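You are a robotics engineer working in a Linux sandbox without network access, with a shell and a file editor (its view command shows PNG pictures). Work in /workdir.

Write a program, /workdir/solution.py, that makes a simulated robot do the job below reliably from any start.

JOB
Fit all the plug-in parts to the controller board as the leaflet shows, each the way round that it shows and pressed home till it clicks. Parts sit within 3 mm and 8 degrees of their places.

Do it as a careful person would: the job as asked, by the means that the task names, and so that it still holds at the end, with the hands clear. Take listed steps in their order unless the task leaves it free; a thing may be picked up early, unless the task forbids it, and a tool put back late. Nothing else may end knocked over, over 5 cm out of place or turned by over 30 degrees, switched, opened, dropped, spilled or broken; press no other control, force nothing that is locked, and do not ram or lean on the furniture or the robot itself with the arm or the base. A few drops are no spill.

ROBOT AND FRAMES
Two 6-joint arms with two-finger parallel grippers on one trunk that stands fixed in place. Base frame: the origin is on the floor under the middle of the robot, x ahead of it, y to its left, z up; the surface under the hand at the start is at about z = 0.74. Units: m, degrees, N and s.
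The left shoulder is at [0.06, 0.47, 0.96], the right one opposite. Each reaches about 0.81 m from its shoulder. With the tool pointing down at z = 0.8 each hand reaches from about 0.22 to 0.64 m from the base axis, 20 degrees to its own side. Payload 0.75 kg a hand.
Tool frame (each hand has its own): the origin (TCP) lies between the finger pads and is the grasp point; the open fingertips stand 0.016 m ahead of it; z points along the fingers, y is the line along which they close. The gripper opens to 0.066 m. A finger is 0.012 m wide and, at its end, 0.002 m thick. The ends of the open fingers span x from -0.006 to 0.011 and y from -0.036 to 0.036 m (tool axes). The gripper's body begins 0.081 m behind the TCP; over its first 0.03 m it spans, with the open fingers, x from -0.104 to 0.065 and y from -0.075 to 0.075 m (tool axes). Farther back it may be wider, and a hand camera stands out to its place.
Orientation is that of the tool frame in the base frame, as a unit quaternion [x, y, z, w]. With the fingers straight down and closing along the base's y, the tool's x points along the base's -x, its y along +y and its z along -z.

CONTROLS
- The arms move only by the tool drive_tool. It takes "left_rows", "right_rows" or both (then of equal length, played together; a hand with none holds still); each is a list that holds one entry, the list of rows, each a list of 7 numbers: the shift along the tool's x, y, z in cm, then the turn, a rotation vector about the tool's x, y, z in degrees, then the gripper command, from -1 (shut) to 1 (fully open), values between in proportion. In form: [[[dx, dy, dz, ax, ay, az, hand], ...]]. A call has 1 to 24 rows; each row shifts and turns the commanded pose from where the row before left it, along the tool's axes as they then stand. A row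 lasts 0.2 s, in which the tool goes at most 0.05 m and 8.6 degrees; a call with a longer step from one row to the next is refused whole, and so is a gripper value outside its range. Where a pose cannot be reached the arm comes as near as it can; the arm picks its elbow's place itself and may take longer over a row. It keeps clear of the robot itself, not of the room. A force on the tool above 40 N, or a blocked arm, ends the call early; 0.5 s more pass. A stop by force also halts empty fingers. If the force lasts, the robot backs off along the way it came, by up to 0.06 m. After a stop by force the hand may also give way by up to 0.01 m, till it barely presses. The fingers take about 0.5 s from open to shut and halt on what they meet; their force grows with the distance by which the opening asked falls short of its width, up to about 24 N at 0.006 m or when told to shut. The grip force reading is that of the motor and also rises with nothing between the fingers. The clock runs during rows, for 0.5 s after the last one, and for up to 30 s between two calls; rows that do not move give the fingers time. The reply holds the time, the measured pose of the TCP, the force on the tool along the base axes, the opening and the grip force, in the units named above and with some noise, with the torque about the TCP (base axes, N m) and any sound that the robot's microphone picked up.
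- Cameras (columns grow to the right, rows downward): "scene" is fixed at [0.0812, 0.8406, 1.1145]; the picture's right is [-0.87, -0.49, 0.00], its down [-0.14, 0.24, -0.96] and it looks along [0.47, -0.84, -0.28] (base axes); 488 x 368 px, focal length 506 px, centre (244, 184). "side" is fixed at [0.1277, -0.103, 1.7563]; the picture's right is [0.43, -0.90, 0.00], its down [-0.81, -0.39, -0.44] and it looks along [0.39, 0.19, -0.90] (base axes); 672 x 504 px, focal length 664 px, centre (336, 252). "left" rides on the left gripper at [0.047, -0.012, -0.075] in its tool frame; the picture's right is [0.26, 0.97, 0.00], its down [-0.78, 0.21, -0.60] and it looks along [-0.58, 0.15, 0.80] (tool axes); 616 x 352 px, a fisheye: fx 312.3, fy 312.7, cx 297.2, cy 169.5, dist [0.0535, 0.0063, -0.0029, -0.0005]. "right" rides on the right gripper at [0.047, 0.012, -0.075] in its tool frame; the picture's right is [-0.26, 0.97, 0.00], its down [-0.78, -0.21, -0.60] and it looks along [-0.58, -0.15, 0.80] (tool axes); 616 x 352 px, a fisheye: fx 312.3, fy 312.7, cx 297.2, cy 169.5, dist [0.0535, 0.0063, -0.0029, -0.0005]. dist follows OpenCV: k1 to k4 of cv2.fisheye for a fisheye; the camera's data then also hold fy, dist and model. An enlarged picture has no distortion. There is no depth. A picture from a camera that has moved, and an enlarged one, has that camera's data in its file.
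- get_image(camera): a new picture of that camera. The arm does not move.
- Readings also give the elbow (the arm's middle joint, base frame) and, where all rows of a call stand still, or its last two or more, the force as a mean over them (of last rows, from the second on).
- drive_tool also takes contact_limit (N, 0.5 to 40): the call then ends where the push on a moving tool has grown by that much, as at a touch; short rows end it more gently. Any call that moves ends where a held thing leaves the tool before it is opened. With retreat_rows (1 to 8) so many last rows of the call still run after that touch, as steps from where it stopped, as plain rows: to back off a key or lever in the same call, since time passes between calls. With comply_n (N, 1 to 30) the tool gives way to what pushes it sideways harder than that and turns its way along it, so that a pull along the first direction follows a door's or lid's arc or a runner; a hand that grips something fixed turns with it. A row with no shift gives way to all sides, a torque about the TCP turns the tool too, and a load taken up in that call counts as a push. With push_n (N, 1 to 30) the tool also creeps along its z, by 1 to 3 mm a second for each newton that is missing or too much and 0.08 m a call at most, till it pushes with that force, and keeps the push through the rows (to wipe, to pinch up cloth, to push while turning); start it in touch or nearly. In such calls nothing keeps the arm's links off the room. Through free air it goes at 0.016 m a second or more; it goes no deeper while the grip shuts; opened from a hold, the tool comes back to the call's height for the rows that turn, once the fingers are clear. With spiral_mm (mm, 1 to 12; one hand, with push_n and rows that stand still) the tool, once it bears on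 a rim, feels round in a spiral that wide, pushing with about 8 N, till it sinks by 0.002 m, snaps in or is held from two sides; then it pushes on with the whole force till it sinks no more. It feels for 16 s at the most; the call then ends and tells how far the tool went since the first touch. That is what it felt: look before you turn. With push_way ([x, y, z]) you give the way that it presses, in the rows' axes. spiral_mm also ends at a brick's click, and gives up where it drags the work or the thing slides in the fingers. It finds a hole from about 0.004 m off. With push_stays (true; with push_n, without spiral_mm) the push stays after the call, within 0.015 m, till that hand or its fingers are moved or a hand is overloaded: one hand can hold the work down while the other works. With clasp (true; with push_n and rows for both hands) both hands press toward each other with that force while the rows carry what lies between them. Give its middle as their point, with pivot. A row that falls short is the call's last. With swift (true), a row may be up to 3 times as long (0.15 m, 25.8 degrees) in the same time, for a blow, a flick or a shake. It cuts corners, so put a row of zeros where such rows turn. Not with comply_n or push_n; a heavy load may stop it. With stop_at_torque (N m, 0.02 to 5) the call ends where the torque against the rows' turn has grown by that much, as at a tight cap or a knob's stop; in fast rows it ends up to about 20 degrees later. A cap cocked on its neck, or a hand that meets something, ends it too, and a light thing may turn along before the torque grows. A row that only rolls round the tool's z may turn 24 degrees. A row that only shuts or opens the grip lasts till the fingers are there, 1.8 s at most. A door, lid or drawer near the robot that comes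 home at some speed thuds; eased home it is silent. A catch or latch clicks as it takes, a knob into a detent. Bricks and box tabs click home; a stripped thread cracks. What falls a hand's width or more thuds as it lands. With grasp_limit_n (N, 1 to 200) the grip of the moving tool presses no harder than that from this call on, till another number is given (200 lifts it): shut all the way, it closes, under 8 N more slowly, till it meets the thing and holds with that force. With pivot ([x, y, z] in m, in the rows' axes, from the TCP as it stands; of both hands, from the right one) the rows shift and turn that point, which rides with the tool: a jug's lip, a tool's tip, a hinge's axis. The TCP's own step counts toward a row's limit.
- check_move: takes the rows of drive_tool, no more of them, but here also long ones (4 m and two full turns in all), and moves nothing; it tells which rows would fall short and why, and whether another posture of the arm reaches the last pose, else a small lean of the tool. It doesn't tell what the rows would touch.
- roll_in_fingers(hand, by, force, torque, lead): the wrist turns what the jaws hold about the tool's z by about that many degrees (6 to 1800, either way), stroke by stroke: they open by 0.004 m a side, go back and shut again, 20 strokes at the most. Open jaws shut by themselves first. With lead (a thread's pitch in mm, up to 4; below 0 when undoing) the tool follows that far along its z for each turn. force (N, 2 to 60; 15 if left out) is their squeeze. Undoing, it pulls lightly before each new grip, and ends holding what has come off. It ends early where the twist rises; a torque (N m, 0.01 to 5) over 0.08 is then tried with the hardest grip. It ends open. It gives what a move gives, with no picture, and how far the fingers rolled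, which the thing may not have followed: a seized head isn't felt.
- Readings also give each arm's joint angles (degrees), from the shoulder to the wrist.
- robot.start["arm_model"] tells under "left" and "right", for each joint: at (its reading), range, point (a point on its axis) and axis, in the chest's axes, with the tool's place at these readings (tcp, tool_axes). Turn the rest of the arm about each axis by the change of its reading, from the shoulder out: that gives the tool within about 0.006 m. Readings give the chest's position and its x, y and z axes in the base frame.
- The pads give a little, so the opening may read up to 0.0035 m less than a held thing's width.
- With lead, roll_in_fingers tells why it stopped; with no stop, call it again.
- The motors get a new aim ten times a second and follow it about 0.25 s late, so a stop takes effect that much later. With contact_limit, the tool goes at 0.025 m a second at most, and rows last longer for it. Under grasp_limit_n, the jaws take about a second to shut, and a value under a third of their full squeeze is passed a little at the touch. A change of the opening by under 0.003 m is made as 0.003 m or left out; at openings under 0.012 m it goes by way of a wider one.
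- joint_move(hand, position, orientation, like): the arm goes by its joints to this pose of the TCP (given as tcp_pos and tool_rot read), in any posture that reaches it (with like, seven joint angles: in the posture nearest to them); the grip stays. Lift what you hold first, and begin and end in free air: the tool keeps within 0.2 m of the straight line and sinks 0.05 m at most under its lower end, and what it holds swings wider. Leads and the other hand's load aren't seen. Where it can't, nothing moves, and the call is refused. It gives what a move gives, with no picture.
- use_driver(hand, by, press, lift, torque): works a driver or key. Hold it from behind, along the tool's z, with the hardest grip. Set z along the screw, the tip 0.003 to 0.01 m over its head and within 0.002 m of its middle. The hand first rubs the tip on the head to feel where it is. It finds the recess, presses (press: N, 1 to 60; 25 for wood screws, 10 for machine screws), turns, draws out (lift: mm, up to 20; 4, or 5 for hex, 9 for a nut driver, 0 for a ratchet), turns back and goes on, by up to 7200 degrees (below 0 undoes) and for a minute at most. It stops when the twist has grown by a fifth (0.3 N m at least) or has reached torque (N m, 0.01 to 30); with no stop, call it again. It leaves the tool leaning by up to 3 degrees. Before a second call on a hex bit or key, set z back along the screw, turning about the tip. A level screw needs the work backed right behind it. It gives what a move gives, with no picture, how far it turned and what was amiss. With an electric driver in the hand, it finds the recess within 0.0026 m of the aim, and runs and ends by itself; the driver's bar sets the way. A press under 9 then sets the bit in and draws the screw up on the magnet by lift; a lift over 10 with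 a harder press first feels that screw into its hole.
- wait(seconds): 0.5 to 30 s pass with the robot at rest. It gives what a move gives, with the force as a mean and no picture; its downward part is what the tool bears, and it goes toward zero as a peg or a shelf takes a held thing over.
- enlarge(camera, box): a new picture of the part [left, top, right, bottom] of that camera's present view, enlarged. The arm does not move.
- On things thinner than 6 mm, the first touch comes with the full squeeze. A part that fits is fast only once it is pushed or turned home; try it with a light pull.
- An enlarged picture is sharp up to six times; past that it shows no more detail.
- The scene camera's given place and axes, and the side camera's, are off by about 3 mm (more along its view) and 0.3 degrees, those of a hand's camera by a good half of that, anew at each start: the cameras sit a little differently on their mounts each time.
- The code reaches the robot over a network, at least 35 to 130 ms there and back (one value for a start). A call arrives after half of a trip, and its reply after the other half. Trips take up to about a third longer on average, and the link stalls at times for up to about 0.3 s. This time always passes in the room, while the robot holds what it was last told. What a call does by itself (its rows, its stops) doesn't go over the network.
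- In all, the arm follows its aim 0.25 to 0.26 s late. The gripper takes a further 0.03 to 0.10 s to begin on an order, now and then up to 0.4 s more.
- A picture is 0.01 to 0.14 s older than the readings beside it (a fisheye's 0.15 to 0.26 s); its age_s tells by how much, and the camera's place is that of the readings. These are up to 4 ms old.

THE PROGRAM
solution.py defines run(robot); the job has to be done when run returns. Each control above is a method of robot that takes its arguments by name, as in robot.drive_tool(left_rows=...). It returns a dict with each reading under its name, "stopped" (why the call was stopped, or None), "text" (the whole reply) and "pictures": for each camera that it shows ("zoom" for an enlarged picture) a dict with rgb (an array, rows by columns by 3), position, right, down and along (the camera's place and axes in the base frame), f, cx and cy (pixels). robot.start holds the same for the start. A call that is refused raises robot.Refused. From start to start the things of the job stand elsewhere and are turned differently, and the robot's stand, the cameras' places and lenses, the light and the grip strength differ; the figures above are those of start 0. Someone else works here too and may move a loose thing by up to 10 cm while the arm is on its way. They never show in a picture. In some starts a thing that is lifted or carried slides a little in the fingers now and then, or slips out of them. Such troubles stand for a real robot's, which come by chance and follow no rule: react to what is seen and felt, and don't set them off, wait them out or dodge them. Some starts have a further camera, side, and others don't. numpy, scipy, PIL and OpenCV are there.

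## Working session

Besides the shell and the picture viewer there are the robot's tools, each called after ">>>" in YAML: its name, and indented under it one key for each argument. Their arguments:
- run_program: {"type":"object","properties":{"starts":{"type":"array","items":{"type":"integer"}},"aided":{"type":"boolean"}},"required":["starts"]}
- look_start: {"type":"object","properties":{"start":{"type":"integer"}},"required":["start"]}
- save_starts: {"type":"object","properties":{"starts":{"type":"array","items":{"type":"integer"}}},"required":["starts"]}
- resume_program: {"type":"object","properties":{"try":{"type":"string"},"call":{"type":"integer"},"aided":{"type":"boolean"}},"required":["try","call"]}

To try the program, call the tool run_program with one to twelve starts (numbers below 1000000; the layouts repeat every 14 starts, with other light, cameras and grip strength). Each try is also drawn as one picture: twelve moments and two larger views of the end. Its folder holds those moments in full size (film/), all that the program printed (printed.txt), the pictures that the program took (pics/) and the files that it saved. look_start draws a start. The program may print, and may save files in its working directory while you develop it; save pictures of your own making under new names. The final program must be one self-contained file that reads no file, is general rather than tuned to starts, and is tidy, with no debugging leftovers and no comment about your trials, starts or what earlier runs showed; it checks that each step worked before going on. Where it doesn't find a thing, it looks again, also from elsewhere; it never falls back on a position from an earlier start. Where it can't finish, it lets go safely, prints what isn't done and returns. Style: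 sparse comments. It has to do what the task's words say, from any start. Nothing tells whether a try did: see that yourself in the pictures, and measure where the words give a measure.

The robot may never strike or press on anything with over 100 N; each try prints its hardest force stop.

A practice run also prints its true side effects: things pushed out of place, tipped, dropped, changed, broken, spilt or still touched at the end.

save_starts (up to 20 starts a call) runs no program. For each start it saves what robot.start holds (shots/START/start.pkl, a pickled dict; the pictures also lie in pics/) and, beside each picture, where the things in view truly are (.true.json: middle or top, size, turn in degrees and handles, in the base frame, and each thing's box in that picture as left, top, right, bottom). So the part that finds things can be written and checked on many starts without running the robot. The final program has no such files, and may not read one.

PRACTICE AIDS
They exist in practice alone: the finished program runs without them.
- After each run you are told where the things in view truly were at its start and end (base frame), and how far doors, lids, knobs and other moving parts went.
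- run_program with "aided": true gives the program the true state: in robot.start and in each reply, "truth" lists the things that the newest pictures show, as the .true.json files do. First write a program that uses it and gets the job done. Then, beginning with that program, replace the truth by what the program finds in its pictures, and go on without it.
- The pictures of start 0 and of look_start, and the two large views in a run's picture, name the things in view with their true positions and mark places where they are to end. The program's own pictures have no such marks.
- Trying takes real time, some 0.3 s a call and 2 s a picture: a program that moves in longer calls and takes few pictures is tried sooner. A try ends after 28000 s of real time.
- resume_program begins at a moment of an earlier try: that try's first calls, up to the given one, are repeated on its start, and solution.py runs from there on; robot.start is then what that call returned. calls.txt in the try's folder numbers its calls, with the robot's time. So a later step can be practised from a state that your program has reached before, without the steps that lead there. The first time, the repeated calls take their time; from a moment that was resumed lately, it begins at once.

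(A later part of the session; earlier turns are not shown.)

```bash
cd /workdir && cat src/models.py src/search.py src/hand.py
```

```text
# ---------------------------------------------------------------- the parts and the board (mm)

def pin_rows(n, length):
    solids = []
    for x in (9.5, -9.5):
        solids.append(box(x, 0, 6, 3.35, length, 9.5, 'black', 0.2, 0.7))
        solids += [box(x, (k - (n - 1) / 2) * 2.54, 0, 0.8, 0.8, 6, 'gold', 0, 0.25) for k in range(n)]
    return solids


def crosswise(solids):
    return [((a[1], a[0], a[2]), (b[1], b[0], b[2]), *rest) for a, b, *rest in solids]


def driver_solids(paint):
    return [box(0, 0, 9.5, 23, 30, 11.1, paint, 0.25), box(0, -2.05, 11.1, 8.9, 13.9, 13.6, 'black', 0.25),
            disc(0, 11.05, 11.1, 5.3, 14.6, 'white', 0.25)] + pin_rows(11, 27.8)


DRIVER_PAINTS = ('red', 'purple', 'blue', 'yellow')
SOLIDS = {paint + ' driver': driver_solids(paint) for paint in DRIVER_PAINTS}
SOLIDS.update({
    'heat sink': [box(0, 0, 1.8, 14, 14, 4.8, 'metal', 0.15)] + [box(x, 0, 0, 2, 14, 1.8, 'metal', 0.15) for x in (6, -6)] +
                 [box(k * 3.18, 0, 4.8, 1.28, 14, 16.7, 'metal', 0.15) for k in range(-2, 3)],
    'processor': [box(0, 0, 9.5, 51, 23, 11.1, 'teal', 0.25), box(2.95, 0, 11.1, 9.85, 9.8, 12.3, 'black', 0.25),
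                  box(-22.55, 0, 11.1, 7.4, 7.8, 14.5, 'metal', 0.4), box(16, 0, 11.1, 4.1, 4.1, 13.1, 'white', 0.25)] +
                 crosswise(pin_rows(19, 48.4)),
    'regulator': [box(0, 0, 9.5, 23, 25, 11.1, 'white', 0.25), box(0, -3.7, 11.1, 10.6, 11, 17.4, 'black', 1.2),
                  disc(0, 7.65, 11.1, 6.6, 18.5, 'metal', 0.5)] + pin_rows(9, 22.7),
    'relay': [box(0, 0, 7, 22, 16, 29, 'orange', 0.9)] + [box(x, 0, 0, 0.8, 9.4, 7, 'metal', 0.1, 0.6) for x in (7.5, -7.5)],
    'plug': [box(0, 0, 7, 22, 12, 21, 'green', 0.8), box(0, 0, 0, 19.6, 7.5, 7.8, 'green', 0.8)] +
            [box((k - 1.5) * 5.08, -6.02, 11.1, 3, 0.04, 15.1, 'black') for k in range(4)] +
            [disc((k - 1.5) * 5.08, 0, 21, 3.4, 21.04, 'metal') for k in range(4)],
    'knob': [disc(0, 0, 0, 18, 15.8, 'black', 0.5), disc(0, 0, -0.04, 6.4, 0, 'hole', 0, 2)],
    'stand': [box(0, 0, 0, 30, 16, 9, 'pink', 0.3), box(0, 0, 9, 16, 2.1, 9.04, 'black')],
})
SOLIDS.update({paint + ' fuse': [box(0, 0, 7, 19, 5, 19.2, paint, 0.7)] +
               [box(x, 0, 0, 5.6, 0.7, 7, 'metal', 0.1, 0.6) for x in (4.6, -4.6)] for paint in ('red', 'blue')})
PCB = 21.6


def board_solids():
    def patch(x, y, sx, sy, paint, layer=1):
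        return [box(x, y, PCB, sx, sy, PCB + 0.02 * layer, paint)]

    def socket(x, y, sx, sy, top, slot, paint='black', inside='black', weight=2):
        return [box(x, y, PCB, sx, sy, top, paint, 0.2), box(x, y, top, *slot, top + 0.04, inside, 0, weight)]

    solids = [box(0, 0, 0, 230, 155, 11.2, 'slate', 0.8, 0.3), box(0, 0, PCB - 1.6, 210, 135, PCB, 'pcb', 0.2)]
    for k, paint in enumerate(DRIVER_PAINTS):
        x = -80 + 40 * k
        solids += patch(x, 6, 29.2, 35.3, paint) + [disc(x, 17.26, PCB, 6.2, PCB + 0.04, 'white')]
        solids += socket(x, 53, 23.2, 11.3, 31.5, (20, 7.9), 'green', 'pcb', 1)
        for s in (9.5, -9.5):
            solids += socket(x + s, 6, 4.16, 29.5, 30.05, (1.4, 26.7))
    solids += patch(-66, -43, 58.1, 29.1, 'teal') + patch(-98.5, -43, 6.2, 9.3, 'white')
    solids += patch(-2, -43, 29.3, 30.4, 'white') + patch(-2, -47, 11, 11, 'black', 2) + [disc(-2, -35.5, PCB, 6.5, PCB + 0.04, 'grey')]
    for s in (1, -1):
        solids += socket(-66, -43 + s * 9.5, 49.85, 4.16, 30.05, (46.9, 1.4))
        solids += socket(-2 + s * 9.5, -43, 4.16, 24.4, 30.05, (1.4, 21.7))
        solids += socket(84 + s * 7.5, -43, 9.4, 17.4, 32.5, (1.6, 9.5))
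    for y, paint in ((50, 'red'), (10, 'blue')):
        solids += patch(84, y, 30.2, 16.3, paint) + socket(84, y, 21, 7.4, 31.5, (14.7, 1.4))
    return solids + [box(42, -43, PCB, 13.9, 13.9, 28.6, 'metal', 0.4), disc(42, -43, 28.6, 6, 40.6, 'metal', 0.6)]


SHAPES = {kind: Shape(solids) for kind, solids in SOLIDS.items()}
BOARD = Shape(board_solids())
BOARD_ROOM = Solid([box(0, 0, 0, 236, 161, 13, 'slate'), box(0, 0, 0, 214, 139, 24, 'pcb'), box(0, 0, 0, 200, 126, 55, 'pcb')])
MAT_TOP, TABLE = 0.752, 0.74


class Place:
    """Where a part goes: its pose on the board (mm), how deep it goes in, and the point to press it home by."""

    def __init__(self, kind, x, y, z, depth, top, turns=(0,), under=None):
        self.kind, self.depth, self.top, self.under = kind, depth / 1000, np.array(top) / 1000, under
        self.seat, self.turns = frame(None, np.array([x, y, z]) / 1000), frame(rz(np.array(turns) * RAD))
        self.filled = self.done = False
        self.failures, self.refusals, self.regrips, self.trouble = 0, 0, 0, 'not begun'


def leaflet_steps():
    either = (0, 180)
    drivers = [Place(paint + ' driver', -80 + 40 * k, 6, 24.05, 6, (0, -0.5, 13.6)) for k, paint in enumerate(DRIVER_PAINTS)]
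    return [drivers,
            [Place('heat sink', -80 + 40 * k, 3.95, 35.85, 1.8, (0, 0, 16.7), either, drivers[k]) for k in range(4)],
            [Place('processor', -66, -43, 24.05, 6, (1.5, 0, 12.3))],
            [Place('regulator', -2, -43, 24.05, 6, (0, -2, 17.4))],
            [Place(paint + ' fuse', 84, y, 24.5, 7, (0, 0, 19.2), either) for paint, y in (('red', 50), ('blue', 10))],
            [Place('relay', 84, -43, 25.5, 7, (0, 0, 29), either)],
            [Place('plug', -80 + 40 * k, 53, 24.5, 7, (0, 0, 21)) for k in range(4)],
            [Place('knob', 42, -43, 30.6, 10, (0, 0, 15.8), range(0, 360, 20))]]


# ---------------------------------------------------------------- finding a part's pose from scratch

def facing(d):
    """Camera axes that look along d."""
    right = unit(np.cross(d, Z if abs(d[2]) < 0.9 else X))
    return np.stack([right, np.cross(d, right), d], 1)


def paint_odds(tints, paint):
    ground = np.max([likeness(tints, PAINT_NAMES.index(n)) for n in ('mat', 'table', 'wood')], 0)
    like = likeness(tints, paint)
    return like / (like + 0.7 * ground + 0.1)


def body_points(shape, eye, pitch):
    """Seen surface points with their paints, and points of a ring around the silhouette."""
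    R = facing(unit(shape.middle - eye))
    n = int((np.linalg.norm(shape.size) * 0.55 + 0.003) / pitch)
    grid = np.stack(np.meshgrid(np.arange(-n, n + 1), np.arange(-n, n + 1)), -1) * pitch
    pts = (shape.middle + grid @ R[:, :2].T).reshape(-1, 3)
    depth = shape.hits(eye, pts - eye)
    first, hit = depth.argmin(1), np.isfinite(depth.min(1))
    mask = hit.reshape(grid.shape[:2]).astype(np.uint8)
    away = cv2.distanceTransform(1 - mask, cv2.DIST_L2, 3).ravel() * pitch
    ring = (away > 0.0013) & (away < 0.0013 + 1.3 * pitch)
    return eye + (pts[hit] - eye) * depth.min(1)[hit, None], shape.paint[first[hit]], pts[ring]


class Finder:
    """Outlines of a shape from all sides, to be tried against a picture."""
    SIDES, TURNS, SCALE, SIZE, RANGE = 260, 30, 1500, 144, 0.13

    def __init__(self, shape):
        self.shape = shape
        self.paints = sorted(set(shape.paint))
        self.main = shape.paint[0]
        rng = np.random.default_rng(0)
        index, axes = [], []
        for i in range(self.SIDES):
            h = 1 - (2 * i + 1) / self.SIDES
            R = facing(np.array([np.sqrt(1 - h * h) * np.cos(i * 2.39996), np.sqrt(1 - h * h) * np.sin(i * 2.39996), h]))
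            eye = shape.middle - self.RANGE * R[:, 2]

            def flat(p):
                c = (p - eye) @ R
                return (c[:, 0] + 1j * c[:, 1]) / c[:, 2] * self.RANGE * self.SCALE

            o = shape.outline(eye, 0.0012)
            pick = self.choose(o['weight'], 72)
            edge = flat(o['pts'][pick])
            run = flat(o['pts'][pick] + 1e-4 * units(shape.e1 - shape.e0)[o['e'][pick]]) - edge
            body, paint, ring = body_points(shape, eye, 0.0013)
            pick = rng.permutation(len(body))[np.arange(44) % len(body)]
            ring = ring[self.choose(np.ones(len(ring)), 24)]
            spots = np.concatenate([edge, flat(body[pick]), flat(ring)])
            for k in range(self.TURNS):
                a = 2 * np.pi * k / self.TURNS
                layer = np.concatenate([np.round((np.angle(run) + a + np.pi / 2) / np.pi * 8) % 8,
                                        8 + np.searchsorted(self.paints, paint[pick]), np.full(24, 8 + len(self.paints))])
                z = spots * np.exp(1j * a) + (1 + 1j) * self.SIZE / 2
                index.append(((layer * self.SIZE + np.round(z.imag)) * self.SIZE + np.round(z.real)).astype(np.int32))
                axes.append(rz(a) @ R.T)
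        self.index, self.axes = np.array(index), np.array(axes, np.float32)
        self.nearest = KDTree(self.axes.reshape(-1, 9))

    @staticmethod
    def choose(weights, n):
        total = np.cumsum(weights)
        return np.searchsorted(total, (np.arange(n) + 0.5) / n * total[-1])

    def guesses(self, view, point, axes):
        """The score and the middle of a part near the point, for each of these orientations."""
        eye = view.pose[:3, 3]
        R = facing(unit(point - eye))
        grid = (np.stack(np.meshgrid(np.arange(self.SIZE), np.arange(self.SIZE)), -1) - self.SIZE / 2) / self.SCALE
        uv = view.project(point + grid @ R[:, :2].T)
        level = int(np.clip(np.log2(view.f / np.linalg.norm(point - eye) / self.SCALE), 0, 3))
        rgb = view.sample(uv, level)
        seen = view.inside(uv)
        gx, gy = cv2.Sobel(rgb, -1, 1, 0) / 4, cv2.Sobel(rgb, -1, 0, 1) / 4
        xx, xy, yy = dot(gx, gx), dot(gx, gy), dot(gy, gy)
        jump = (xx + yy) / (rgb.mean(2) + 50) ** 2
        jump, angle = seen * jump / (jump + 0.15 ** 2), 0.5 * np.arctan2(2 * xy, xx - yy)
        layers = [cv2.GaussianBlur(cv2.dilate((jump * np.cos(angle - k * np.pi / 8) ** 8).astype(np.float32),
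                                              np.ones((3, 3))), (0, 0), 0.8) for k in range(8)]
        tints = tint(rgb)
        layers += [np.where(seen, paint_odds(tints, p), 0.4) for p in self.paints]
        layers.append(1 - layers[8 + self.paints.index(self.main)])
        flat = (np.clip(layers, 0, 1) * 255).astype(np.uint8).ravel()
        moves = np.array([(x, y) for x in range(-12, 13, 2) for y in range(-12, 13, 2) if x * x + y * y <= 150])
        table = np.stack([np.roll(flat, -(y * self.SIZE + x)) for x, y in moves], 1)
        score = np.concatenate([table[self.index[k:k + 500]].sum(1, dtype=np.uint16) for k in range(0, len(self.index), 500)])
        score = score[self.nearest.query((R.T @ axes).reshape(-1, 9))[1]]
        return score.max(1) / 255 / self.index.shape[1], point + moves[score.argmax(1)] / self.SCALE @ R[:, :2].T


finder_of = lru_cache(2)(lambda kind: Finder(SHAPES[kind]))


def colour_match(view, shape, T, others):
    """How well the paints of the shape at T agree with the picture, inside and around it, and over what area (mm2)."""
    body, paint, ring = body_points(shape, apply(inv(T), view.pose[:3, 3]), 0.001)
    body, ring = apply(T, body), apply(T, ring)
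    uv, around = view.project(body), view.project(ring)
    ok, free = view.inside(uv) & in_sight(view, body, others), view.inside(around) & in_sight(view, ring, others)
    if ok.sum() < 10 or free.sum() < 5:
        return 0.0, 1
    inner = np.maximum(paint_odds(tint(view.sample(uv[ok][None], 1)[0]), paint[ok]), MIRROR * (paint[ok] == METAL)).mean()
    leak = paint_odds(tint(view.sample(around[free][None], 1)[0]), shape.paint[0]).mean()
    return inner - 0.6 * leak, ok.sum()


MIRROR, E0, C0, LAM = 0.45, 0.2, 0.35, 0.15


LEVEL = np.diag([.004, .004, .0005, .3 * RAD, .3 * RAD, 12 * RAD])


class Sighting:
    """A part's pose as some pictures show it; score tells how well it fits, evidence how much of them it explains."""

    def __init__(self, views, kind, T, spread, others=(), levels=(3, 2, 2, 1, 1), count=160):
        self.views, self.kind, self.others, self.spread = views, kind, others, spread
        self.pose, self.edges, length, _ = fit_pose(views, SHAPES[kind], T, spread, levels, others, count)
        colours, areas = np.transpose([colour_match(view, SHAPES[kind], self.pose, others) for view in views])
        self.score = self.edges + 0.5 * np.average(colours, weights=areas)
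        self.evidence = (self.edges - E0) * length + LAM * (colours - C0) @ areas
        self.evidence += 0.12 * abs(self.evidence) * (spread is LEVEL)

    @property
    def middle(self):
        return apply(self.pose, SHAPES[self.kind].middle)

    def refined(self):
        return Sighting(self.views, self.kind, self.pose, self.spread, self.others, (1, 1, 0), 400)

    def or_turned(self, margin=0.0):
        """This sighting, or the part another way round if that explains more."""
        shape = SHAPES[self.kind]
        turns = [R for R in Rotation.create_group('O').as_matrix() if np.abs(np.log(np.abs(R) @ shape.bulk / shape.bulk)).max() < 0.29]
        tried = [Sighting(self.views, self.kind, self.pose @ frame(R, shape.centre - R @ shape.centre), self.spread, self.others, (2, 2, 1))
                 for R in turns if np.trace(R) < 2.9]
        rival = best_of(tried, 2)
        return rival if rival.evidence > self.evidence + margin * abs(self.evidence) else self


def best_of(sightings, n):
    return max((s.refined() for s in sorted(sightings, key=lambda s: -s.evidence)[:n]), key=lambda s: s.evidence)


def unlike(axes, ranking, n):
    """The n best orientations that differ clearly from each other, a half turn aside."""
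    used = []
    while len(used) < n:
        used.append(ranking.argmax())
        alike = (axes * axes[used[-1]]).sum(1)
        ranking = np.where(np.abs(alike[:, 0] + alike[:, 1]) + alike[:, 2] > 1 + 2 * np.cos(22 * RAD), -1, ranking)
    return used


def locate(views, kind, point, floor, others=()):
    """The best pose of any for a part that lies near the point, level on a floor of that height or any other way."""
    shape, finder = SHAPES[kind], finder_of(kind)
    eyes = np.array([view.pose[:3, 3] for view in views])
    axes = facing(unit(point - eyes[0])) @ finder.axes
    scores, middles = map(np.array, zip(*(finder.guesses(view, point, axes) for view in views)))
    rays, tried = units(middles - eyes[:, None]), []

    def attempt(R, middle, spread):
        tried.append(Sighting(views, kind, frame(R, middle - R @ shape.middle), spread, others, (2, 2, 1, 1)))

    level, upright = np.abs(axes[:, 2]).max(1) > np.cos(11 * RAD), axes[:, 2, 2] > 0.5
    for i in unlike(axes, scores.sum(0) * (level & upright), 2) + unlike(axes, scores.sum(0) * (level & ~upright), 4):
        k = np.abs(axes[i, 2]).argmax()
        R = rot(rotvec(axes[i]))
        R = rot(cross(R[:, k] * np.sign(R[2, k]), Z)) @ R
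        spots = eyes + rays[:, i] * ((floor + ((shape.middle - shape.hull) @ R[2]).max() - eyes[:, 2]) / rays[:, i, 2])[:, None]
        for spot in spots if np.ptp(spots, axis=0).max() > 0.003 else [spots.mean(0)]:
            attempt(R, spot, LEVEL)
    for i in unlike(axes, scores.sum(0), 4):
        across = np.eye(3) - rays[:, i, :, None] * rays[:, i, None]
        attempt(rot(rotvec(axes[i])), np.linalg.solve(across.sum(0) + 1e-3 * np.eye(3), dot(across, eyes[:, None]).sum(0) + 1e-3 * point),
                loose(0.004, 12))
    return best_of(tried, 4).or_turned()


# ---------------------------------------------------------------- the hand's shape

TIP = np.array([0.0035, 0, 0.0162])
# sections of a finger (mm): z, x from, x to, inner face, outer face
FINGER = np.array([(-78, -24, 24, 8, 27), (-52, -27, 30.5, 5, 27), (-38, -21, 29, 4.5, 24), (-25, -16, 20, 3.7, 18.5),
                   (16.2, -1.3, 8.3, 0, 1.2)]) / 1000
# boxes of the left hand (mm): rail, camera and its bracket, spare mount and its bracket, wrist
BODY = np.array([(-24, 30, -76, 76, -104, -78), (41, 65, -24, 0, -93, -71), (25, 45, -17, -7, -92, -82),
                 (-106, -58, -24, 24, -140, -96), (-60, -22, -15, 15, -138, -100), (-25, 25, -27, 27, -215, -100)]) / 1000


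def section(z):
    return [np.interp(z, FINGER[:, 0], FINGER[:, k]) for k in range(1, 5)]


def body_boxes(side):
    boxes = BODY.reshape(-1, 3, 2) * np.array([1, side, 1])[:, None]
    return boxes.min(2), boxes.max(2)


def finger_points(width):
    pts = []
    for t in (0, 2, 4, 7, 10, 14, 19, 25, 32, 40, 47, 54, 61, 68, 80):
        z = TIP[2] - t / 1000
        x0, x1, y0, y1 = section(z)
        pts += [(x, y, z) for x in np.linspace(x0, x1, 4) for y in (y0, y1)] + [(x, (y0 + y1) / 2, z) for x in (x0, x1) if t > 9]
    pts = np.array(pts) + Y * width / 2
    return np.concatenate([pts, pts * [1, -1, 1]])


@cache
def body_points_of(side):
    pts = []
    for lo, hi in zip(*body_boxes(side)):
        grid = np.stack(combinations(*(np.linspace(a, b, int((b - a) / 0.013) + 2) for a, b in zip(lo, hi))), 1)
        rim = np.isclose(grid, lo) | np.isclose(grid, hi)
        pts.append(grid[(rim.sum(1) > 1) | np.isclose(grid[:, 2], hi[2])])
    return np.concatenate(pts)


def hand_points(width, side):
    return np.concatenate([finger_points(width), body_points_of(side)])


def room_at_fingers(pts, width, travel=0.0):
    """Distance of the nearest of the points (tool axes) from the fingers, which may open by so much more."""
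    x, y, z = pts[..., 0], np.abs(pts[..., 1]) - width / 2, pts[..., 2]
    x0, x1, y0, y1 = section(z)
    return np.max([x0 - x, x - x1, y0 - y, y - y1 - travel / 2, z - TIP[2], FINGER[0, 0] - z], 0).min(-1)


def room_at_body(pts, side):
    return np.min([np.maximum(lo - pts, pts - hi).max(-1) for lo, hi in zip(*body_boxes(side))], 0).min(-1)


def finger_shape(width):
    """The fingers as steps of boxes, to tell what they hide."""
    solids = []
    for z0, z1 in pairwise(TIP[2] + 0.0005 - np.array([68, 54, 42, 33, 26, 20, 15, 11, 7, 3.5, 0]) / 1000):
        x0, x1, _, y1 = np.array(section(z0)) * 1000
        y0 = section(z1)[2] * 1000 - 0.2
        solids += [box((x0 + x1) / 2, s * (width * 500 + (y0 + y1) / 2), z0 * 1000, x1 - x0 + 1, y1 - y0, z1 * 1000, 'black', 0, 0)
                   for s in (1, -1)]
    return Solid(solids)


def finger_mask(view, tool, width):
    """Zero where the fingers stand in the picture."""
    mask = np.ones(view.rgb.shape[:2], np.uint8)
    for side in (1, -1):
        rings = [[(x, side * (width / 2 + y), z) for x in (x0, x1) for y in (y0, y1)] for z, x0, x1, y0, y1 in FINGER[1:]]
        for a, b in pairwise(view.project(apply(tool, rings))):
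            cv2.fillConvexPoly(mask, cv2.convexHull(np.clip(np.concatenate([a, b]), -3e4, 3e4).astype(np.int32)), 0)
    return cv2.erode(mask, np.ones((21, 21), np.uint8))
```

```bash
cd /workdir && cat src/arm.py src/plan.py
```

```text
# ---------------------------------------------------------------- the arms

def camera_pose(pic):
    u, _, v = np.linalg.svd(np.stack([pic['right'], pic['down'], pic['along']], 1))
    return frame(u @ v, pic['position'])


def lever(r):
    """Maps a twist about a point to the twist about the point r away from it."""
    A = np.eye(6)
    A[:3, 3:] = np.cross(np.eye(3), r).T
    return A


class Setback(Exception):
    """A step did not work out."""


def pointing(azimuth, tilt, roll=0.0):
    """Tool axes that point down, tilted toward the azimuth, with the camera on the low side."""
    return rz(azimuth) @ ry(np.pi - tilt) @ rz(roll)


class Arm:
    """One arm. Joint vectors are true angles; what the motors read lies off by the offset."""
    STIFFNESS = np.array([360, 270, 230, 110, 300, 20.0])

    def __init__(self, robot, name):
        self.robot, self.name = robot, name
        self.chain, self.motors = (Chain(robot.start['arm_model'][name], np.array(robot.start['chest position'])) for _ in range(2))
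        self.side, self.offset, self.skew = np.sign(self.chain.shoulder[1]), self.chain.offset, np.eye(4)
        self.grip, self.sounds, self.load = 1.0, [], np.zeros((0, 3))
        self.lag = np.array([[0, 0, .28, 0], [0, .12, .25, .05], [0, .17, .18, .04], [0, .5, .15, 0], [0, .1, .2, 0], [0, 0, .25, 0]]) * RAD
        self.lag_doubt = np.array([np.diag([.1, s, .15, s / 2]) ** 2 for s in (0, .05, .08, .6, .6, .6)]) * RAD ** 2
        self.read(robot.start)
        self.aim = self.reading.copy()
        self.lens = robot.start['pictures'][name]
        self.mount = inv(self.told) @ camera_pose(self.lens)
        self.eye = self.mount[:3, 3]
        self.home = self.chain.ik(frame(pointing(-0.5 * self.side, 0.0), [0.3, 0.36 * self.side, 0.97]))

    def read(self, reply):
        self.reply = reply
        self.sounds += [reply['heard']] if reply.get('heard') else []
        self.reading = np.array(self.value('joint angles'))[Chain.USED] * RAD
        self.told = blend(frame(Rotation.from_quat(self.value('tool_rot')).as_matrix()), self.motors.fk(self.reading), 0.6)
        self.note(self.value('tcp_pos'))

    def note(self, tcp):
        self.told[:3, 3] = tcp
        fine = self.motors.ik(self.told)
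        if np.abs(fine - self.reading).max() < RAD:
            self.reading = fine

    def value(self, key):
        return self.reply[self.name + '_' + key]

    @property
    def q(self):
        return self.reading + self.offset

    @property
    def pose(self):
        return self.chain.fk(self.q)

    @property
    def width(self):
        return self.value('gripper_width')

    def lag_terms(self, q, way):
        load = self.chain.load(q)
        return np.stack([np.ones(6), load, -way, -way * np.abs(load)], 1)

    def aim_for(self, q, way):
        """Where the motors must aim for the joints to come to rest at q, having moved that way."""
        return q - self.offset - dot(self.lag, self.lag_terms(q, way))

    def learn_lag(self, way):
        terms = self.lag_terms(self.q, way)
        for j in np.flatnonzero(np.abs(way) > 0.99):
            P, f = self.lag_doubt[j], terms[j]
            gain = P @ f / (f @ P @ f + (0.15 * RAD) ** 2)
            self.lag[j] += gain * np.clip(self.reading[j] - self.aim[j] - self.lag[j] @ f, -RAD, RAD)
            self.lag_doubt[j] = P - np.outer(gain, f @ P) + np.diag([(0.03 * RAD) ** 2, 0, 0, 0])

    def play(self, aims):
        """Send the motors through these aims, a row each. False if the robot stopped on the way."""
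        aims = np.clip(aims, *self.motors.limits.T)
        rows, at = [], self.motors.fk(self.aim)
        for to in self.motors.fk(aims):
            d, a = gap(at, to)
            n = int(max(d / 0.048, a / (8.4 * RAD))) + 1
            for U in [blend(at, to, (i + 1) / n) for i in range(n)]:
                step = inv(at) @ U
                rows.append([*(step[:3, 3] * 100).tolist(), *(rotvec(step) / RAD).tolist(), self.grip])
                at = U
        self.aim = aims[-1]
        for k in range(0, len(rows), 24):
            self.read(self.robot.drive_tool(**{self.name + '_rows': [rows[k:k + 24]]}))
            if self.reply['stopped']:
                self.aim = self.reading.copy()
                return False
        return True

    def jump(self, q):
        """A move by the joints, which also ties the commanded pose to a known one."""
        aim = self.aim_for(q, np.zeros(6))
        T = self.motors.fk(aim)
        self.read(self.robot.joint_move(hand=self.name, position=T[:3, 3].tolist(), like=np.insert(aim / RAD, 2, 0).tolist(),
                                        orientation=Rotation.from_matrix(T[:3, :3]).as_quat().tolist()))
        self.aim = self.reading.copy() if self.reply['stopped'] else aim

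    def follow(self, path, rest=1):
        """Go through the postures, a row each, with the aims set ahead by the joints' friction."""
        way, last, run, aims = np.zeros(6), self.q, np.zeros(6), []
        for q in path:
            step = q - last
            moves = np.abs(step) > 0.04 * RAD
            run = np.where(moves, np.where(np.sign(step) == way, run + step, step), run)
            way, last = np.where(moves, np.sign(step), way), np.where(moves, q, last)
            aims.append(self.aim_for(q, way))
        if not self.play(aims + aims[-1:] * rest):
            raise Setback('the %s arm was stopped' % self.name)
        if rest and np.abs(self.q - path[-1]).max() < 1.2 * RAD and self.aim[1] < self.motors.limits[1, 1]:
            self.learn_lag(way * (np.abs(run) > 1.2 * RAD))

    def sweep(self, a, b):
        """Postures between a and b, spaced to suit a row."""
        poses = self.chain.fk(np.linspace(a, b, 7))
        longest = 6 * np.max([gap(A, B) for A, B in pairwise(poses)], 0)
        n = int(max(longest[0] / 0.04, longest[1] / (7.5 * RAD), np.abs(b - a).max() / (12 * RAD))) + 1
        return list(np.linspace(a, b, n + 1)[1:])

    def straight(self, A, B, step):
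        d, a = gap(A, B)
        n = int(max(d / step, a / (6 * RAD))) + 1
        return [self.chain.ik(blend(A, B, (i + 1) / n)) for i in range(n)]

    def line(self, T, step=0.01, rest=1):
        path = self.straight(self.pose, T, step)
        if np.abs(np.diff([self.q] + path, axis=0)).max() > 30 * RAD:
            raise Setback('no straight way for the %s arm' % self.name)
        self.follow(path, rest)

    def settle(self, T, within, tries=4):
        """Correct the tool's place until it is that near; gives what is left of the miss."""
        bias = np.zeros(3)
        for k in range(tries + 1):
            miss = apply(self.pose, TIP) - apply(T, TIP)
            if np.linalg.norm(miss) < within or k == tries:
                return np.linalg.norm(miss)
            bias = np.clip(bias - 0.5 * miss * (k > 0), -0.003, 0.003)
            self.follow([self.chain.ik(shifted(T, bias))])

    def bear_down(self, T, force, point):
        """Aim so that the tool, held up at T, pushes straight down on the point."""
        q = self.chain.ik(T)
        J = self.chain.jacobian(q)
        torque = J.T @ np.concatenate([-force * Z, np.cross(point - T[:3, 3], -force * Z)])
        way = np.linalg.lstsq(J, -np.eye(6)[2], rcond=None)[0]
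        aim = self.aim_for(q, np.clip(4 * way / np.abs(way).max(), -1, 1)) + torque / self.STIFFNESS
        return self.play([(self.aim + aim) / 2, aim, aim])

    def ease(self):
        """Take the push off."""
        self.play(np.linspace(self.aim, self.aim_for(self.q, np.zeros(6)), 5)[1:])

    def set_jaws(self, opening):
        self.grip = float(np.clip(opening / 0.033 - 1, -1, 1))

    def work_jaws(self, opening):
        self.set_jaws(opening)
        self.play([self.aim] * 3)

    def look(self, point, radius):
        """An enlarged picture from the hand's camera of what lies round the point."""
        c = apply(inv(self.pose @ self.skew @ self.mount), point)
        aside, lens = np.hypot(c[0], c[1]) + 1e-9, self.lens
        angle = np.arctan2(aside, c[2])
        size = np.array(lens['rgb'].shape[1::-1])
        half = int(np.clip(lens['f'] * np.arctan(radius / np.linalg.norm(c)), 52, 150))
        centre = np.array([lens['cx'], lens['cy']]) + lens['f'] * angle * (1 + lens['dist'][0] * angle ** 2) * c[:2] / aside
        centre = np.clip(centre, half, size - half).astype(int)
        pic = self.robot.enlarge(camera=self.name, box=[*(centre - half).tolist(), *(centre + half).tolist()])['pictures']['zoom']
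        self.note(pic['position'] - self.told[:3, :3] @ self.eye)
        mount = inv(self.motors.fk(self.reading)) @ camera_pose(pic)
        view = View(pic['rgb'], pic['f'], pic['cx'] - 0.5, pic['cy'] - 0.5, self.pose @ self.skew @ mount)
        view.arm, view.reading, view.mount = self, self.reading, mount
        return view


class Calibration:
    """Works out the joints' offsets, the cameras' seats and the robot's stand from sightings of the board."""
    ARM = np.concatenate([np.array([1.2, .6, .6, 3, 1.5, 2.5]) * RAD, [.0018] * 3, [.2 * RAD] * 3])
    STAND = np.array([.015, .015, .003, .4 * RAD, .4 * RAD, 4 * RAD])
    NOISE = np.diag([2e-4] * 3 + [.06 * RAD] * 3) ** 2

    def __init__(self, arms, board):
        self.arms, self.board = arms, board
        self.x, self.sightings = np.zeros(30), []
        self.stiff = np.diag(np.concatenate([self.STAND, self.ARM, self.ARM]) ** -2.0)
        self.doubt = np.linalg.inv(self.stiff)

    def terms(self, arm, reading):
        """The tool's pose, and how the unknowns shift the seen board against the true one."""
        k = 6 + 12 * self.arms.index(arm)
        tool, middle = arm.chain.fk(reading + arm.offset), apply(self.board, BOARD.middle)
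        J = np.zeros((6, 30))
        J[:, :6] = np.eye(6)
        J[:, k:k + 6] = lever(middle - tool[:3, 3]) @ arm.chain.jacobian(reading + arm.offset)
        J[:, k + 6:k + 12] = lever(middle - apply(tool, arm.eye)) @ np.kron(np.eye(2), tool[:3, :3])
        A = lever(middle - tool[:3, 3])
        return tool, J, A @ self.NOISE @ A.T

    def spread(self, view):
        _, J, noise = self.terms(view.arm, view.reading)
        return np.linalg.cholesky(J @ self.doubt @ J.T + 4 * noise)

    def add(self, view, T, covariance):
        self.sightings.append((view.arm, view.reading, view.mount @ inv(view.pose) @ T, covariance))
        for _ in range(3 if len(self.sightings) < 12 else 1):
            H, g = self.stiff.copy(), -self.stiff @ self.x
            for arm, reading, seen, cov in self.sightings[:16] + self.sightings[16:][-40:]:
                tool, J, noise = self.terms(arm, reading)
                U = tool @ arm.skew @ seen
                miss = np.concatenate([apply(U, BOARD.middle) - apply(self.board, BOARD.middle), rotvec(U @ inv(self.board))])
                W = np.linalg.inv(cov + noise)
                if seen is not self.sightings[-1][2]:
                    W = W / max(1, np.sqrt(miss @ W @ miss) / 4)
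                H += J.T @ W @ J
                g -= J.T @ W @ miss
            self.doubt = np.linalg.inv(H)
            self.x += self.doubt @ g
            for arm, x in zip(self.arms, self.x[6:].reshape(2, 12)):
                arm.offset[:], arm.skew = x[:6], twist(x[6:], arm.eye)
                arm.chain.stand = twist(self.x[:6], apply(self.board, BOARD.middle))
        view.pose = view.arm.chain.fk(view.reading + view.arm.offset) @ view.arm.skew @ view.mount
        return view.pose @ inv(view.mount) @ self.sightings[-1][2]


# ---------------------------------------------------------------- room for the hand

class Heights:
    """How high things stand over each mm of the table."""
    ORIGIN, CELLS = np.array([0.08, -0.7]), np.array([920, 1450])
    MARGINS = (0, 3, 7)

    def __init__(self, z=None):
        self.z = np.full(self.CELLS, TABLE, np.float32) if z is None else z.copy()
        self.grown = {0: self.z}

    @classmethod
    def cells(cls, pts):
        c = np.clip((pts[..., :2] - cls.ORIGIN) * 1000 + 0.5, 0, cls.CELLS - 1).astype(np.int32)
        return c[..., 0], c[..., 1]

    def add_block(self, outline, top):
        i, j = self.cells(outline)
        patch = self.z[i.min():i.max() + 1, j.min():j.max() + 1]
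        mask = cv2.fillConvexPoly(np.zeros(patch.shape, np.uint8), cv2.convexHull(np.stack([j - j.min(), i - i.min()], 1)), 1)
        np.maximum(patch, mask * np.float32(top), out=patch)

    def add_shape(self, shape, T):
        for i in np.flatnonzero(np.sort(shape.hi - shape.lo)[:, 0] > 5e-4):
            pts = apply(T, shape.corners(i))
            self.add_block(pts, pts[:, 2].max())

    def at(self, pts, margin=0):
        if margin not in self.grown:
            self.grown[margin] = cv2.dilate(self.z, np.ones((2 * margin + 1,) * 2, np.uint8))
        return self.grown[margin][self.cells(pts)]

    def room(self, pts, margin=0):
        return (pts[..., 2] - self.at(pts, margin)).min(-1)

    def squeeze(self, tools, width, side):
        """A cost for how tight each tool pose is (inf: it touches)."""
        fingers, body = apply(tools, finger_points(width)), apply(tools, body_points_of(side))
        near, wide = self.room(fingers), self.room(body, 4)
        cost = 0.5 * ramp(1 - near / 0.002) + 0.6 * ramp(-self.room(fingers, 2) / 0.002) + 0.2 * ramp(-self.room(fingers, 4) / 0.002)
        cost += 1.2 * ramp(1 - self.room(body, 8) / 0.012)
        return np.where((near > 0.0003) & (wide > 0.002), cost, np.inf)


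# ---------------------------------------------------------------- grasps

class Pinch:
    """One way to pinch a block (mm): by two faces, or by two opposite upright edges."""

    def __init__(self, angle, width, spots, heights, cost):
        self.axes, self.width, self.cost, self.spots = rz(angle), width / 1000, cost, np.array(spots) / 1000
        self.middle = Z * np.mean(heights) / 1000
        along, z = combinations(self.spots, np.linspace(*heights, int(np.ptp(heights)) // 2 + 2) / 1000)
        touched = np.outer(along, self.axes[:, 1]) + np.outer(z, Z)
        self.touched = (touched, touched * [-1, -1, 1])
        aside = (0,) if self.spots.max() < 0.009 else np.array([0, -1, 1]) * (self.spots.max() - 0.006)
        flip, lean, depth, aside = combinations((0, np.pi), np.arange(0, 360, 4) * RAD, np.arange(-6, 8, 1.5) / 1000, aside)
        tools = frame(rz(angle - np.pi / 2), self.middle) @ frame(ry(np.pi - lean) @ rz(flip), np.outer(aside, X)) @ \
            frame(None, np.outer(depth, Z) - TIP)
        bite = self.bite(tools)
        self.fullest = bite.max()
        good = bite > 0.12 * self.fullest
        self.tools, self.likeness = tools[good], np.stack([flip, lean // (15 * RAD), aside, depth // 0.004], 1)[good]

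    def bite(self, tools):
        """How much of what is to be touched lies well on the pads, for tool poses in the part's axes."""
        shares = []
        for touched in self.touched:
            pts = apply(inv(tools), touched)
            x0, x1, _, _ = section(pts[..., 2])
            depth = TIP[2] - pts[..., 2]
            edge = np.min([depth, pts[..., 0] - x0, x1 - pts[..., 0]], 0)
            shares.append((ramp(edge / 0.003 + 0.15) * ramp((0.017 - depth) / 0.01)).mean(-1))
        return np.minimum(*shares)

    def weakness(self, tools):
        off_centre = np.abs(apply(tools, TIP - 0.003 * Z) @ self.axes[:, 1])
        return self.cost + 2.5 * ramp(1 - self.bite(tools) / (0.7 * self.fullest)) ** 2 + 1.5 * ramp((off_centre - 0.002) / 0.015)


def pinches(sx, sy, heights, edge_cost):
    found = [Pinch(a, w, np.linspace(-n / 2, n / 2, int(n) // 2 + 1), heights, 0) for a, w, n in ((0, sx, sy), (np.pi / 2, sy, sx))]
    half, slant = np.hypot(sx, sy) / 2 - 0.25, np.arctan2(sy, sx)
    for skew in np.array([0, -9, 9, -18, 18]) * RAD:
        if half * abs(np.sin(skew)) < 4.2 and 12 * RAD < slant + skew < 78 * RAD:
            found += [Pinch(s * (slant + skew), 2 * half * np.cos(skew), [-s * half * np.sin(skew)], heights, edge_cost + 12 * skew ** 2)
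                      for s in (1, -1)]
    return found


BLOCKS = {'driver': (23, 30, (9.5, 11.1), 2.0), 'processor': (51.7, 23, (9.5, 11.1), 2.5), 'regulator': (23, 25, (9.5, 11.1), 2.0),
          'heat sink': (14, 14, (3, 16.7), 1.2), 'relay': (22, 16, (8, 28), 1.2), 'plug': (22, 12, (8, 20), 1.2),
          'fuse': (19, 5, (7.7, 18.5), 1.5)}


def family(kind):
    return kind if kind in BLOCKS else kind.split()[-1]


class Grasps:
    """All the tool poses, in a part's axes, that hold it."""

    def __init__(self, kind):
        self.pinches = [Pinch(a, 18, [0], (1, 15), 0) for a in (0, np.pi / 2)] if kind == 'knob' else pinches(*BLOCKS[kind])
        self.tools = np.concatenate([p.tools for p in self.pinches])
        self.cost = np.concatenate([p.weakness(p.tools) for p in self.pinches])
        way = np.concatenate([[k] * len(p.tools) for k, p in enumerate(self.pinches)])
        self.width = np.array([p.width for p in self.pinches])[way]
        self.group = np.unique(np.c_[way, np.concatenate([p.likeness for p in self.pinches])], axis=0, return_inverse=True)[1].ravel()

    def pinch_of(self, tool):
        return max(self.pinches, key=lambda p: abs(tool[:3, 1] @ p.axes[:, 0]))

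    def cheapest(self, cost, n):
        """The n cheapest grasps that are unlike each other."""
        order = np.argsort(cost)[:np.isfinite(cost).sum()]
        return order[np.sort(np.unique(self.group[order], return_index=True)[1])[:n]]


grasps_of = lru_cache(1)(Grasps)


def opened(width, by=0.009):
    return np.clip(width + by, 0.013, 0.066)


def pose_costs(arm, tools, widths, heights):
    """For each tool pose, the cost of reaching it from above with the jaws that far open."""
    tilt = np.arccos(np.clip(-tools[:, 2, 2], -1, 1)) / RAD
    cost = np.where(tilt < 66, (tilt / 55) ** 2, np.inf)
    ok = np.isfinite(cost)
    cost[ok] += arm.chain.solve(tools[ok])[1] + 0.2 * arm.chain.solve(shifted(tools[ok], 0.03 * Z))[1]
    widths = np.broadcast_to(widths, cost.shape)
    for width in np.unique(widths):
        some = np.flatnonzero(np.isfinite(cost) & (widths == width))
        for k in range(0, len(some), 400):
            cost[some[k:k + 400]] += heights.squeeze(tools[some[k:k + 400]], width, arm.side)
    return cost


def crowding(giving, giving_width, taking, taking_width):
    """A cost for how near two hands' fingers come, for each pair of a giving and a taking grasp."""
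    cost = np.full((len(giving), len(taking)), np.inf)
    tips = finger_points(0)[finger_points(0)[:, 2] > TIP[2] - 0.026]
    spread = np.outer(np.sign(tips[:, 1] + np.linspace(1e-9, -1e-9, len(tips))), Y) / 2
    for i, (tool, width) in enumerate(zip(giving, giving_width)):
        near = taking[:, :3, 2] @ tool[:3, 2]
        ok = near < 0.26
        between, widths = inv(tool) @ taking[ok], taking_width[ok, None]
        theirs = (tips + widths[..., None] * spread) @ np.swapaxes(between[:, :3, :3], 1, 2) + between[:, None, :3, 3]
        room = np.minimum(room_at_fingers(theirs, width, 0.006),
                          room_at_fingers(apply(inv(between), tips + width * spread), widths, 0.009))
        cost[i, ok] = np.where(room > 0.0015, 2.5 * ramp(1 - room / 0.005) ** 2 + np.maximum(near[ok] + 0.3, 0), np.inf)
    return cost


def meeting(giver, giver_width, taker, taker_width, between, heights):
    """The cost and the giver's tool pose of the best place for a handover; between is the taker's tool in the giver's."""
    for hand, width, other, other_width, T in ((giver, giver_width, taker, opened(taker_width), between),
                                               (taker, taker_width, giver, opened(giver_width), inv(between))):
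        steps = T @ frame(None, np.outer([0, 0.015, 0.03, 0.06], -Z))
        if min(room_at_body(apply(steps, hand_points(other_width, other.side)), hand.side).min(),
               room_at_fingers(apply(steps, body_points_of(other.side)), width).min(),
               room_at_fingers(apply(steps[1:], finger_points(other_width)), width).min() + 0.005) < 0.007:
            return np.inf, None
    x, z, azimuth, tilt, roll = combinations((0.33, 0.41), (0.85, 0.92, 1.0), np.arange(-80, 81, 20) * RAD, np.arange(10, 115, 13) * RAD,
                                             np.arange(0, 360, 20) * RAD)
    tools = frame(pointing(azimuth - giver.side * np.pi / 2, tilt, roll), np.stack([x, 0 * x, z], 1))
    cost = 6 * (z - 0.85) + 4 * (x - 0.33)
    for arm, T in ((taker, between), (giver, np.eye(4))):
        for back in (0, 0.06):
            ok = np.isfinite(cost)
            poses = tools[ok] @ T @ frame(None, -back * Z)
            cost[ok] += arm.chain.solve(poses)[1] * (0.3 if back else 1) + 0.5 * ramp(poses[:, 1, 2] * arm.side + 0.5)
    for i in np.argsort(cost)[:40]:
        if min(heights.room(apply(tools[i] @ T, hand_points(0.04, arm.side)), 8) for arm, T in ((taker, between), (giver, np.eye(4)))) > 0.025:
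            return cost[i], tools[i]
    return np.inf, None


class Route:
    """What it costs to bring a part to its place from each grasp: directly, by a stop on the table, or by the other hand."""
    STOP, HANDOVER = 2.5, 3.5

    def __init__(self, arms, place, board, heights):
        self.place, self.heights, self.grasps = place, heights, grasps_of(family(place.kind))
        self.other = dict(zip(arms, arms[::-1]))
        self.seats = board @ place.seat @ place.turns
        self.direct = {arm: self.costs(arm, self.seats, self.grasps.tools, opened(self.grasps.width, 0.005), heights).min(0) for arm in arms}

    @staticmethod
    def costs(arm, poses, tools, widths, heights):
        return np.array([pose_costs(arm, T @ tools, widths, heights) for T in poses])

    @cached_property
    def stops(self):
        """Poses to stand the part in between the arms, the cost onward from each, and each grasp's cost by way of them."""
        g, shape = self.grasps, SHAPES[self.place.kind]
        spots = np.stack(combinations(np.arange(0.29, 0.39, 0.01), np.arange(-0.2, 0.2, 0.01), TABLE), 1)
        crowded = sum(self.heights.at(spots, margin) > TABLE + 0.001 for margin in (20, 30, 45))
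        spot = spots[np.argmin(crowded + np.linalg.norm(spots - [0.35, 0, TABLE], axis=1))]
        rests = rx(np.array([90, -90] if 'fuse' in self.place.kind else [0]) * RAD)
        poses = np.array([frame(R, spot - R @ shape.middle * (X + Y) - (shape.hull @ R[2]).min() * Z)
                          for rest in rests for R in rz(np.arange(0, 360, 30) * RAD) @ rest])
        reach = {arm: self.costs(arm, poses, g.tools, opened(g.width), self.heights) for arm in self.other}
        onward = self.STOP + np.min([(reach[arm] + self.direct[arm] + g.cost).min(1) for arm in reach], 0)
        return poses, onward, {arm: (reach[arm] + onward[:, None]).min(0) for arm in reach}

    def single_handed(self, arm):
        return np.minimum(self.direct[arm], self.stops[2][arm])

    def first_grasp(self, arm, cost, thorough):
        """The cost of the whole way and the best grasp for this arm to begin it with, given the cost of taking each."""
        g = self.grasps
        cost = cost + g.cost
        total = cost + (self.single_handed(arm) if thorough else self.direct[arm])
        if thorough:
            last = self.single_handed(self.other[arm]) + g.cost
            some, finals = g.cheapest(cost, 120), g.cheapest(last, 200)
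            across = crowding(g.tools[some], g.width[some], g.tools[finals], g.width[finals]) + last[finals]
            total[some] = np.minimum(total[some], cost[some] + np.minimum(self.HANDOVER + across.min(1, initial=np.inf), 15))
        return total.min(), total.argmin()

    def seat_for(self, arm, held, width):
        """The cost and the turn of the best way to seat the part as it is held now."""
        raised = shifted(self.seats, 0.3 * self.place.depth * Z)
        costs = self.costs(arm, raised, inv(held)[None], opened(width, 0.005), self.heights)[:, 0]
        return costs.min() + self.grasps.pinch_of(inv(held)).weakness(inv(held)[None])[0], self.place.turns[costs.argmin()]

    def stop_for(self, arm, held, width):
        """The cost and the part's pose of the best stop on the table."""
        poses, onward, _ = self.stops
        costs = pose_costs(arm, shifted(poses, 0.001 * Z) @ inv(held), opened(width), self.heights) + onward
        return costs.min(), poses[costs.argmin()]

    def handover(self, giver, held, width):
        """The cost, the giver's pose, and the taker's grasp and width of the best handover."""
        g, taker = self.grasps, self.other[giver]
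        cost = crowding(inv(held)[None], [width], g.tools, g.width)[0] + g.cost + np.minimum(self.single_handed(taker), 12)
        for i in g.cheapest(cost, 30):
            effort, pose = meeting(giver, width, taker, g.width[i], held @ g.tools[i], self.heights)
            if effort < 2:
                return self.HANDOVER + cost[i], (pose, g.tools[i], g.width[i])
        return np.inf, None


def pressing_pose(arms, point, heights):
    """The arm and tool pose that best bring the shut fingertips down on the point."""
    azimuth, tilt, roll = combinations(np.arange(0, 360, 15) * RAD, np.arange(5, 64, 5) * RAD, np.arange(0, 360, 30) * RAD)
    axes = pointing(azimuth, tilt, roll)
    tips = apply(frame(axes), finger_points(0)[finger_points(0)[:, 2] > TIP[2] - 0.001])
    weights = np.exp((tips[..., 2].min(1, keepdims=True) - tips[..., 2]) / 0.0004)
    touch = dot(np.swapaxes(tips, 1, 2), weights[:, None]) / weights.sum(1)[:, None]
    tools = frame(axes, point - touch)
    options = []
    for arm in arms:
        cost = pose_costs(arm, shifted(tools, 0.0015 * Z), 0.0, heights) + ramp((arm.chain.ik(tools)[:, 1] / RAD - 60) / 10) * 3
        options.append((cost.min(), arm, tools[cost.argmin()]))
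    cost, arm, tool = min(options, key=lambda o: o[0])
    if not np.isfinite(cost):
        raise Setback('no way to press on it')
    return arm, tool
```

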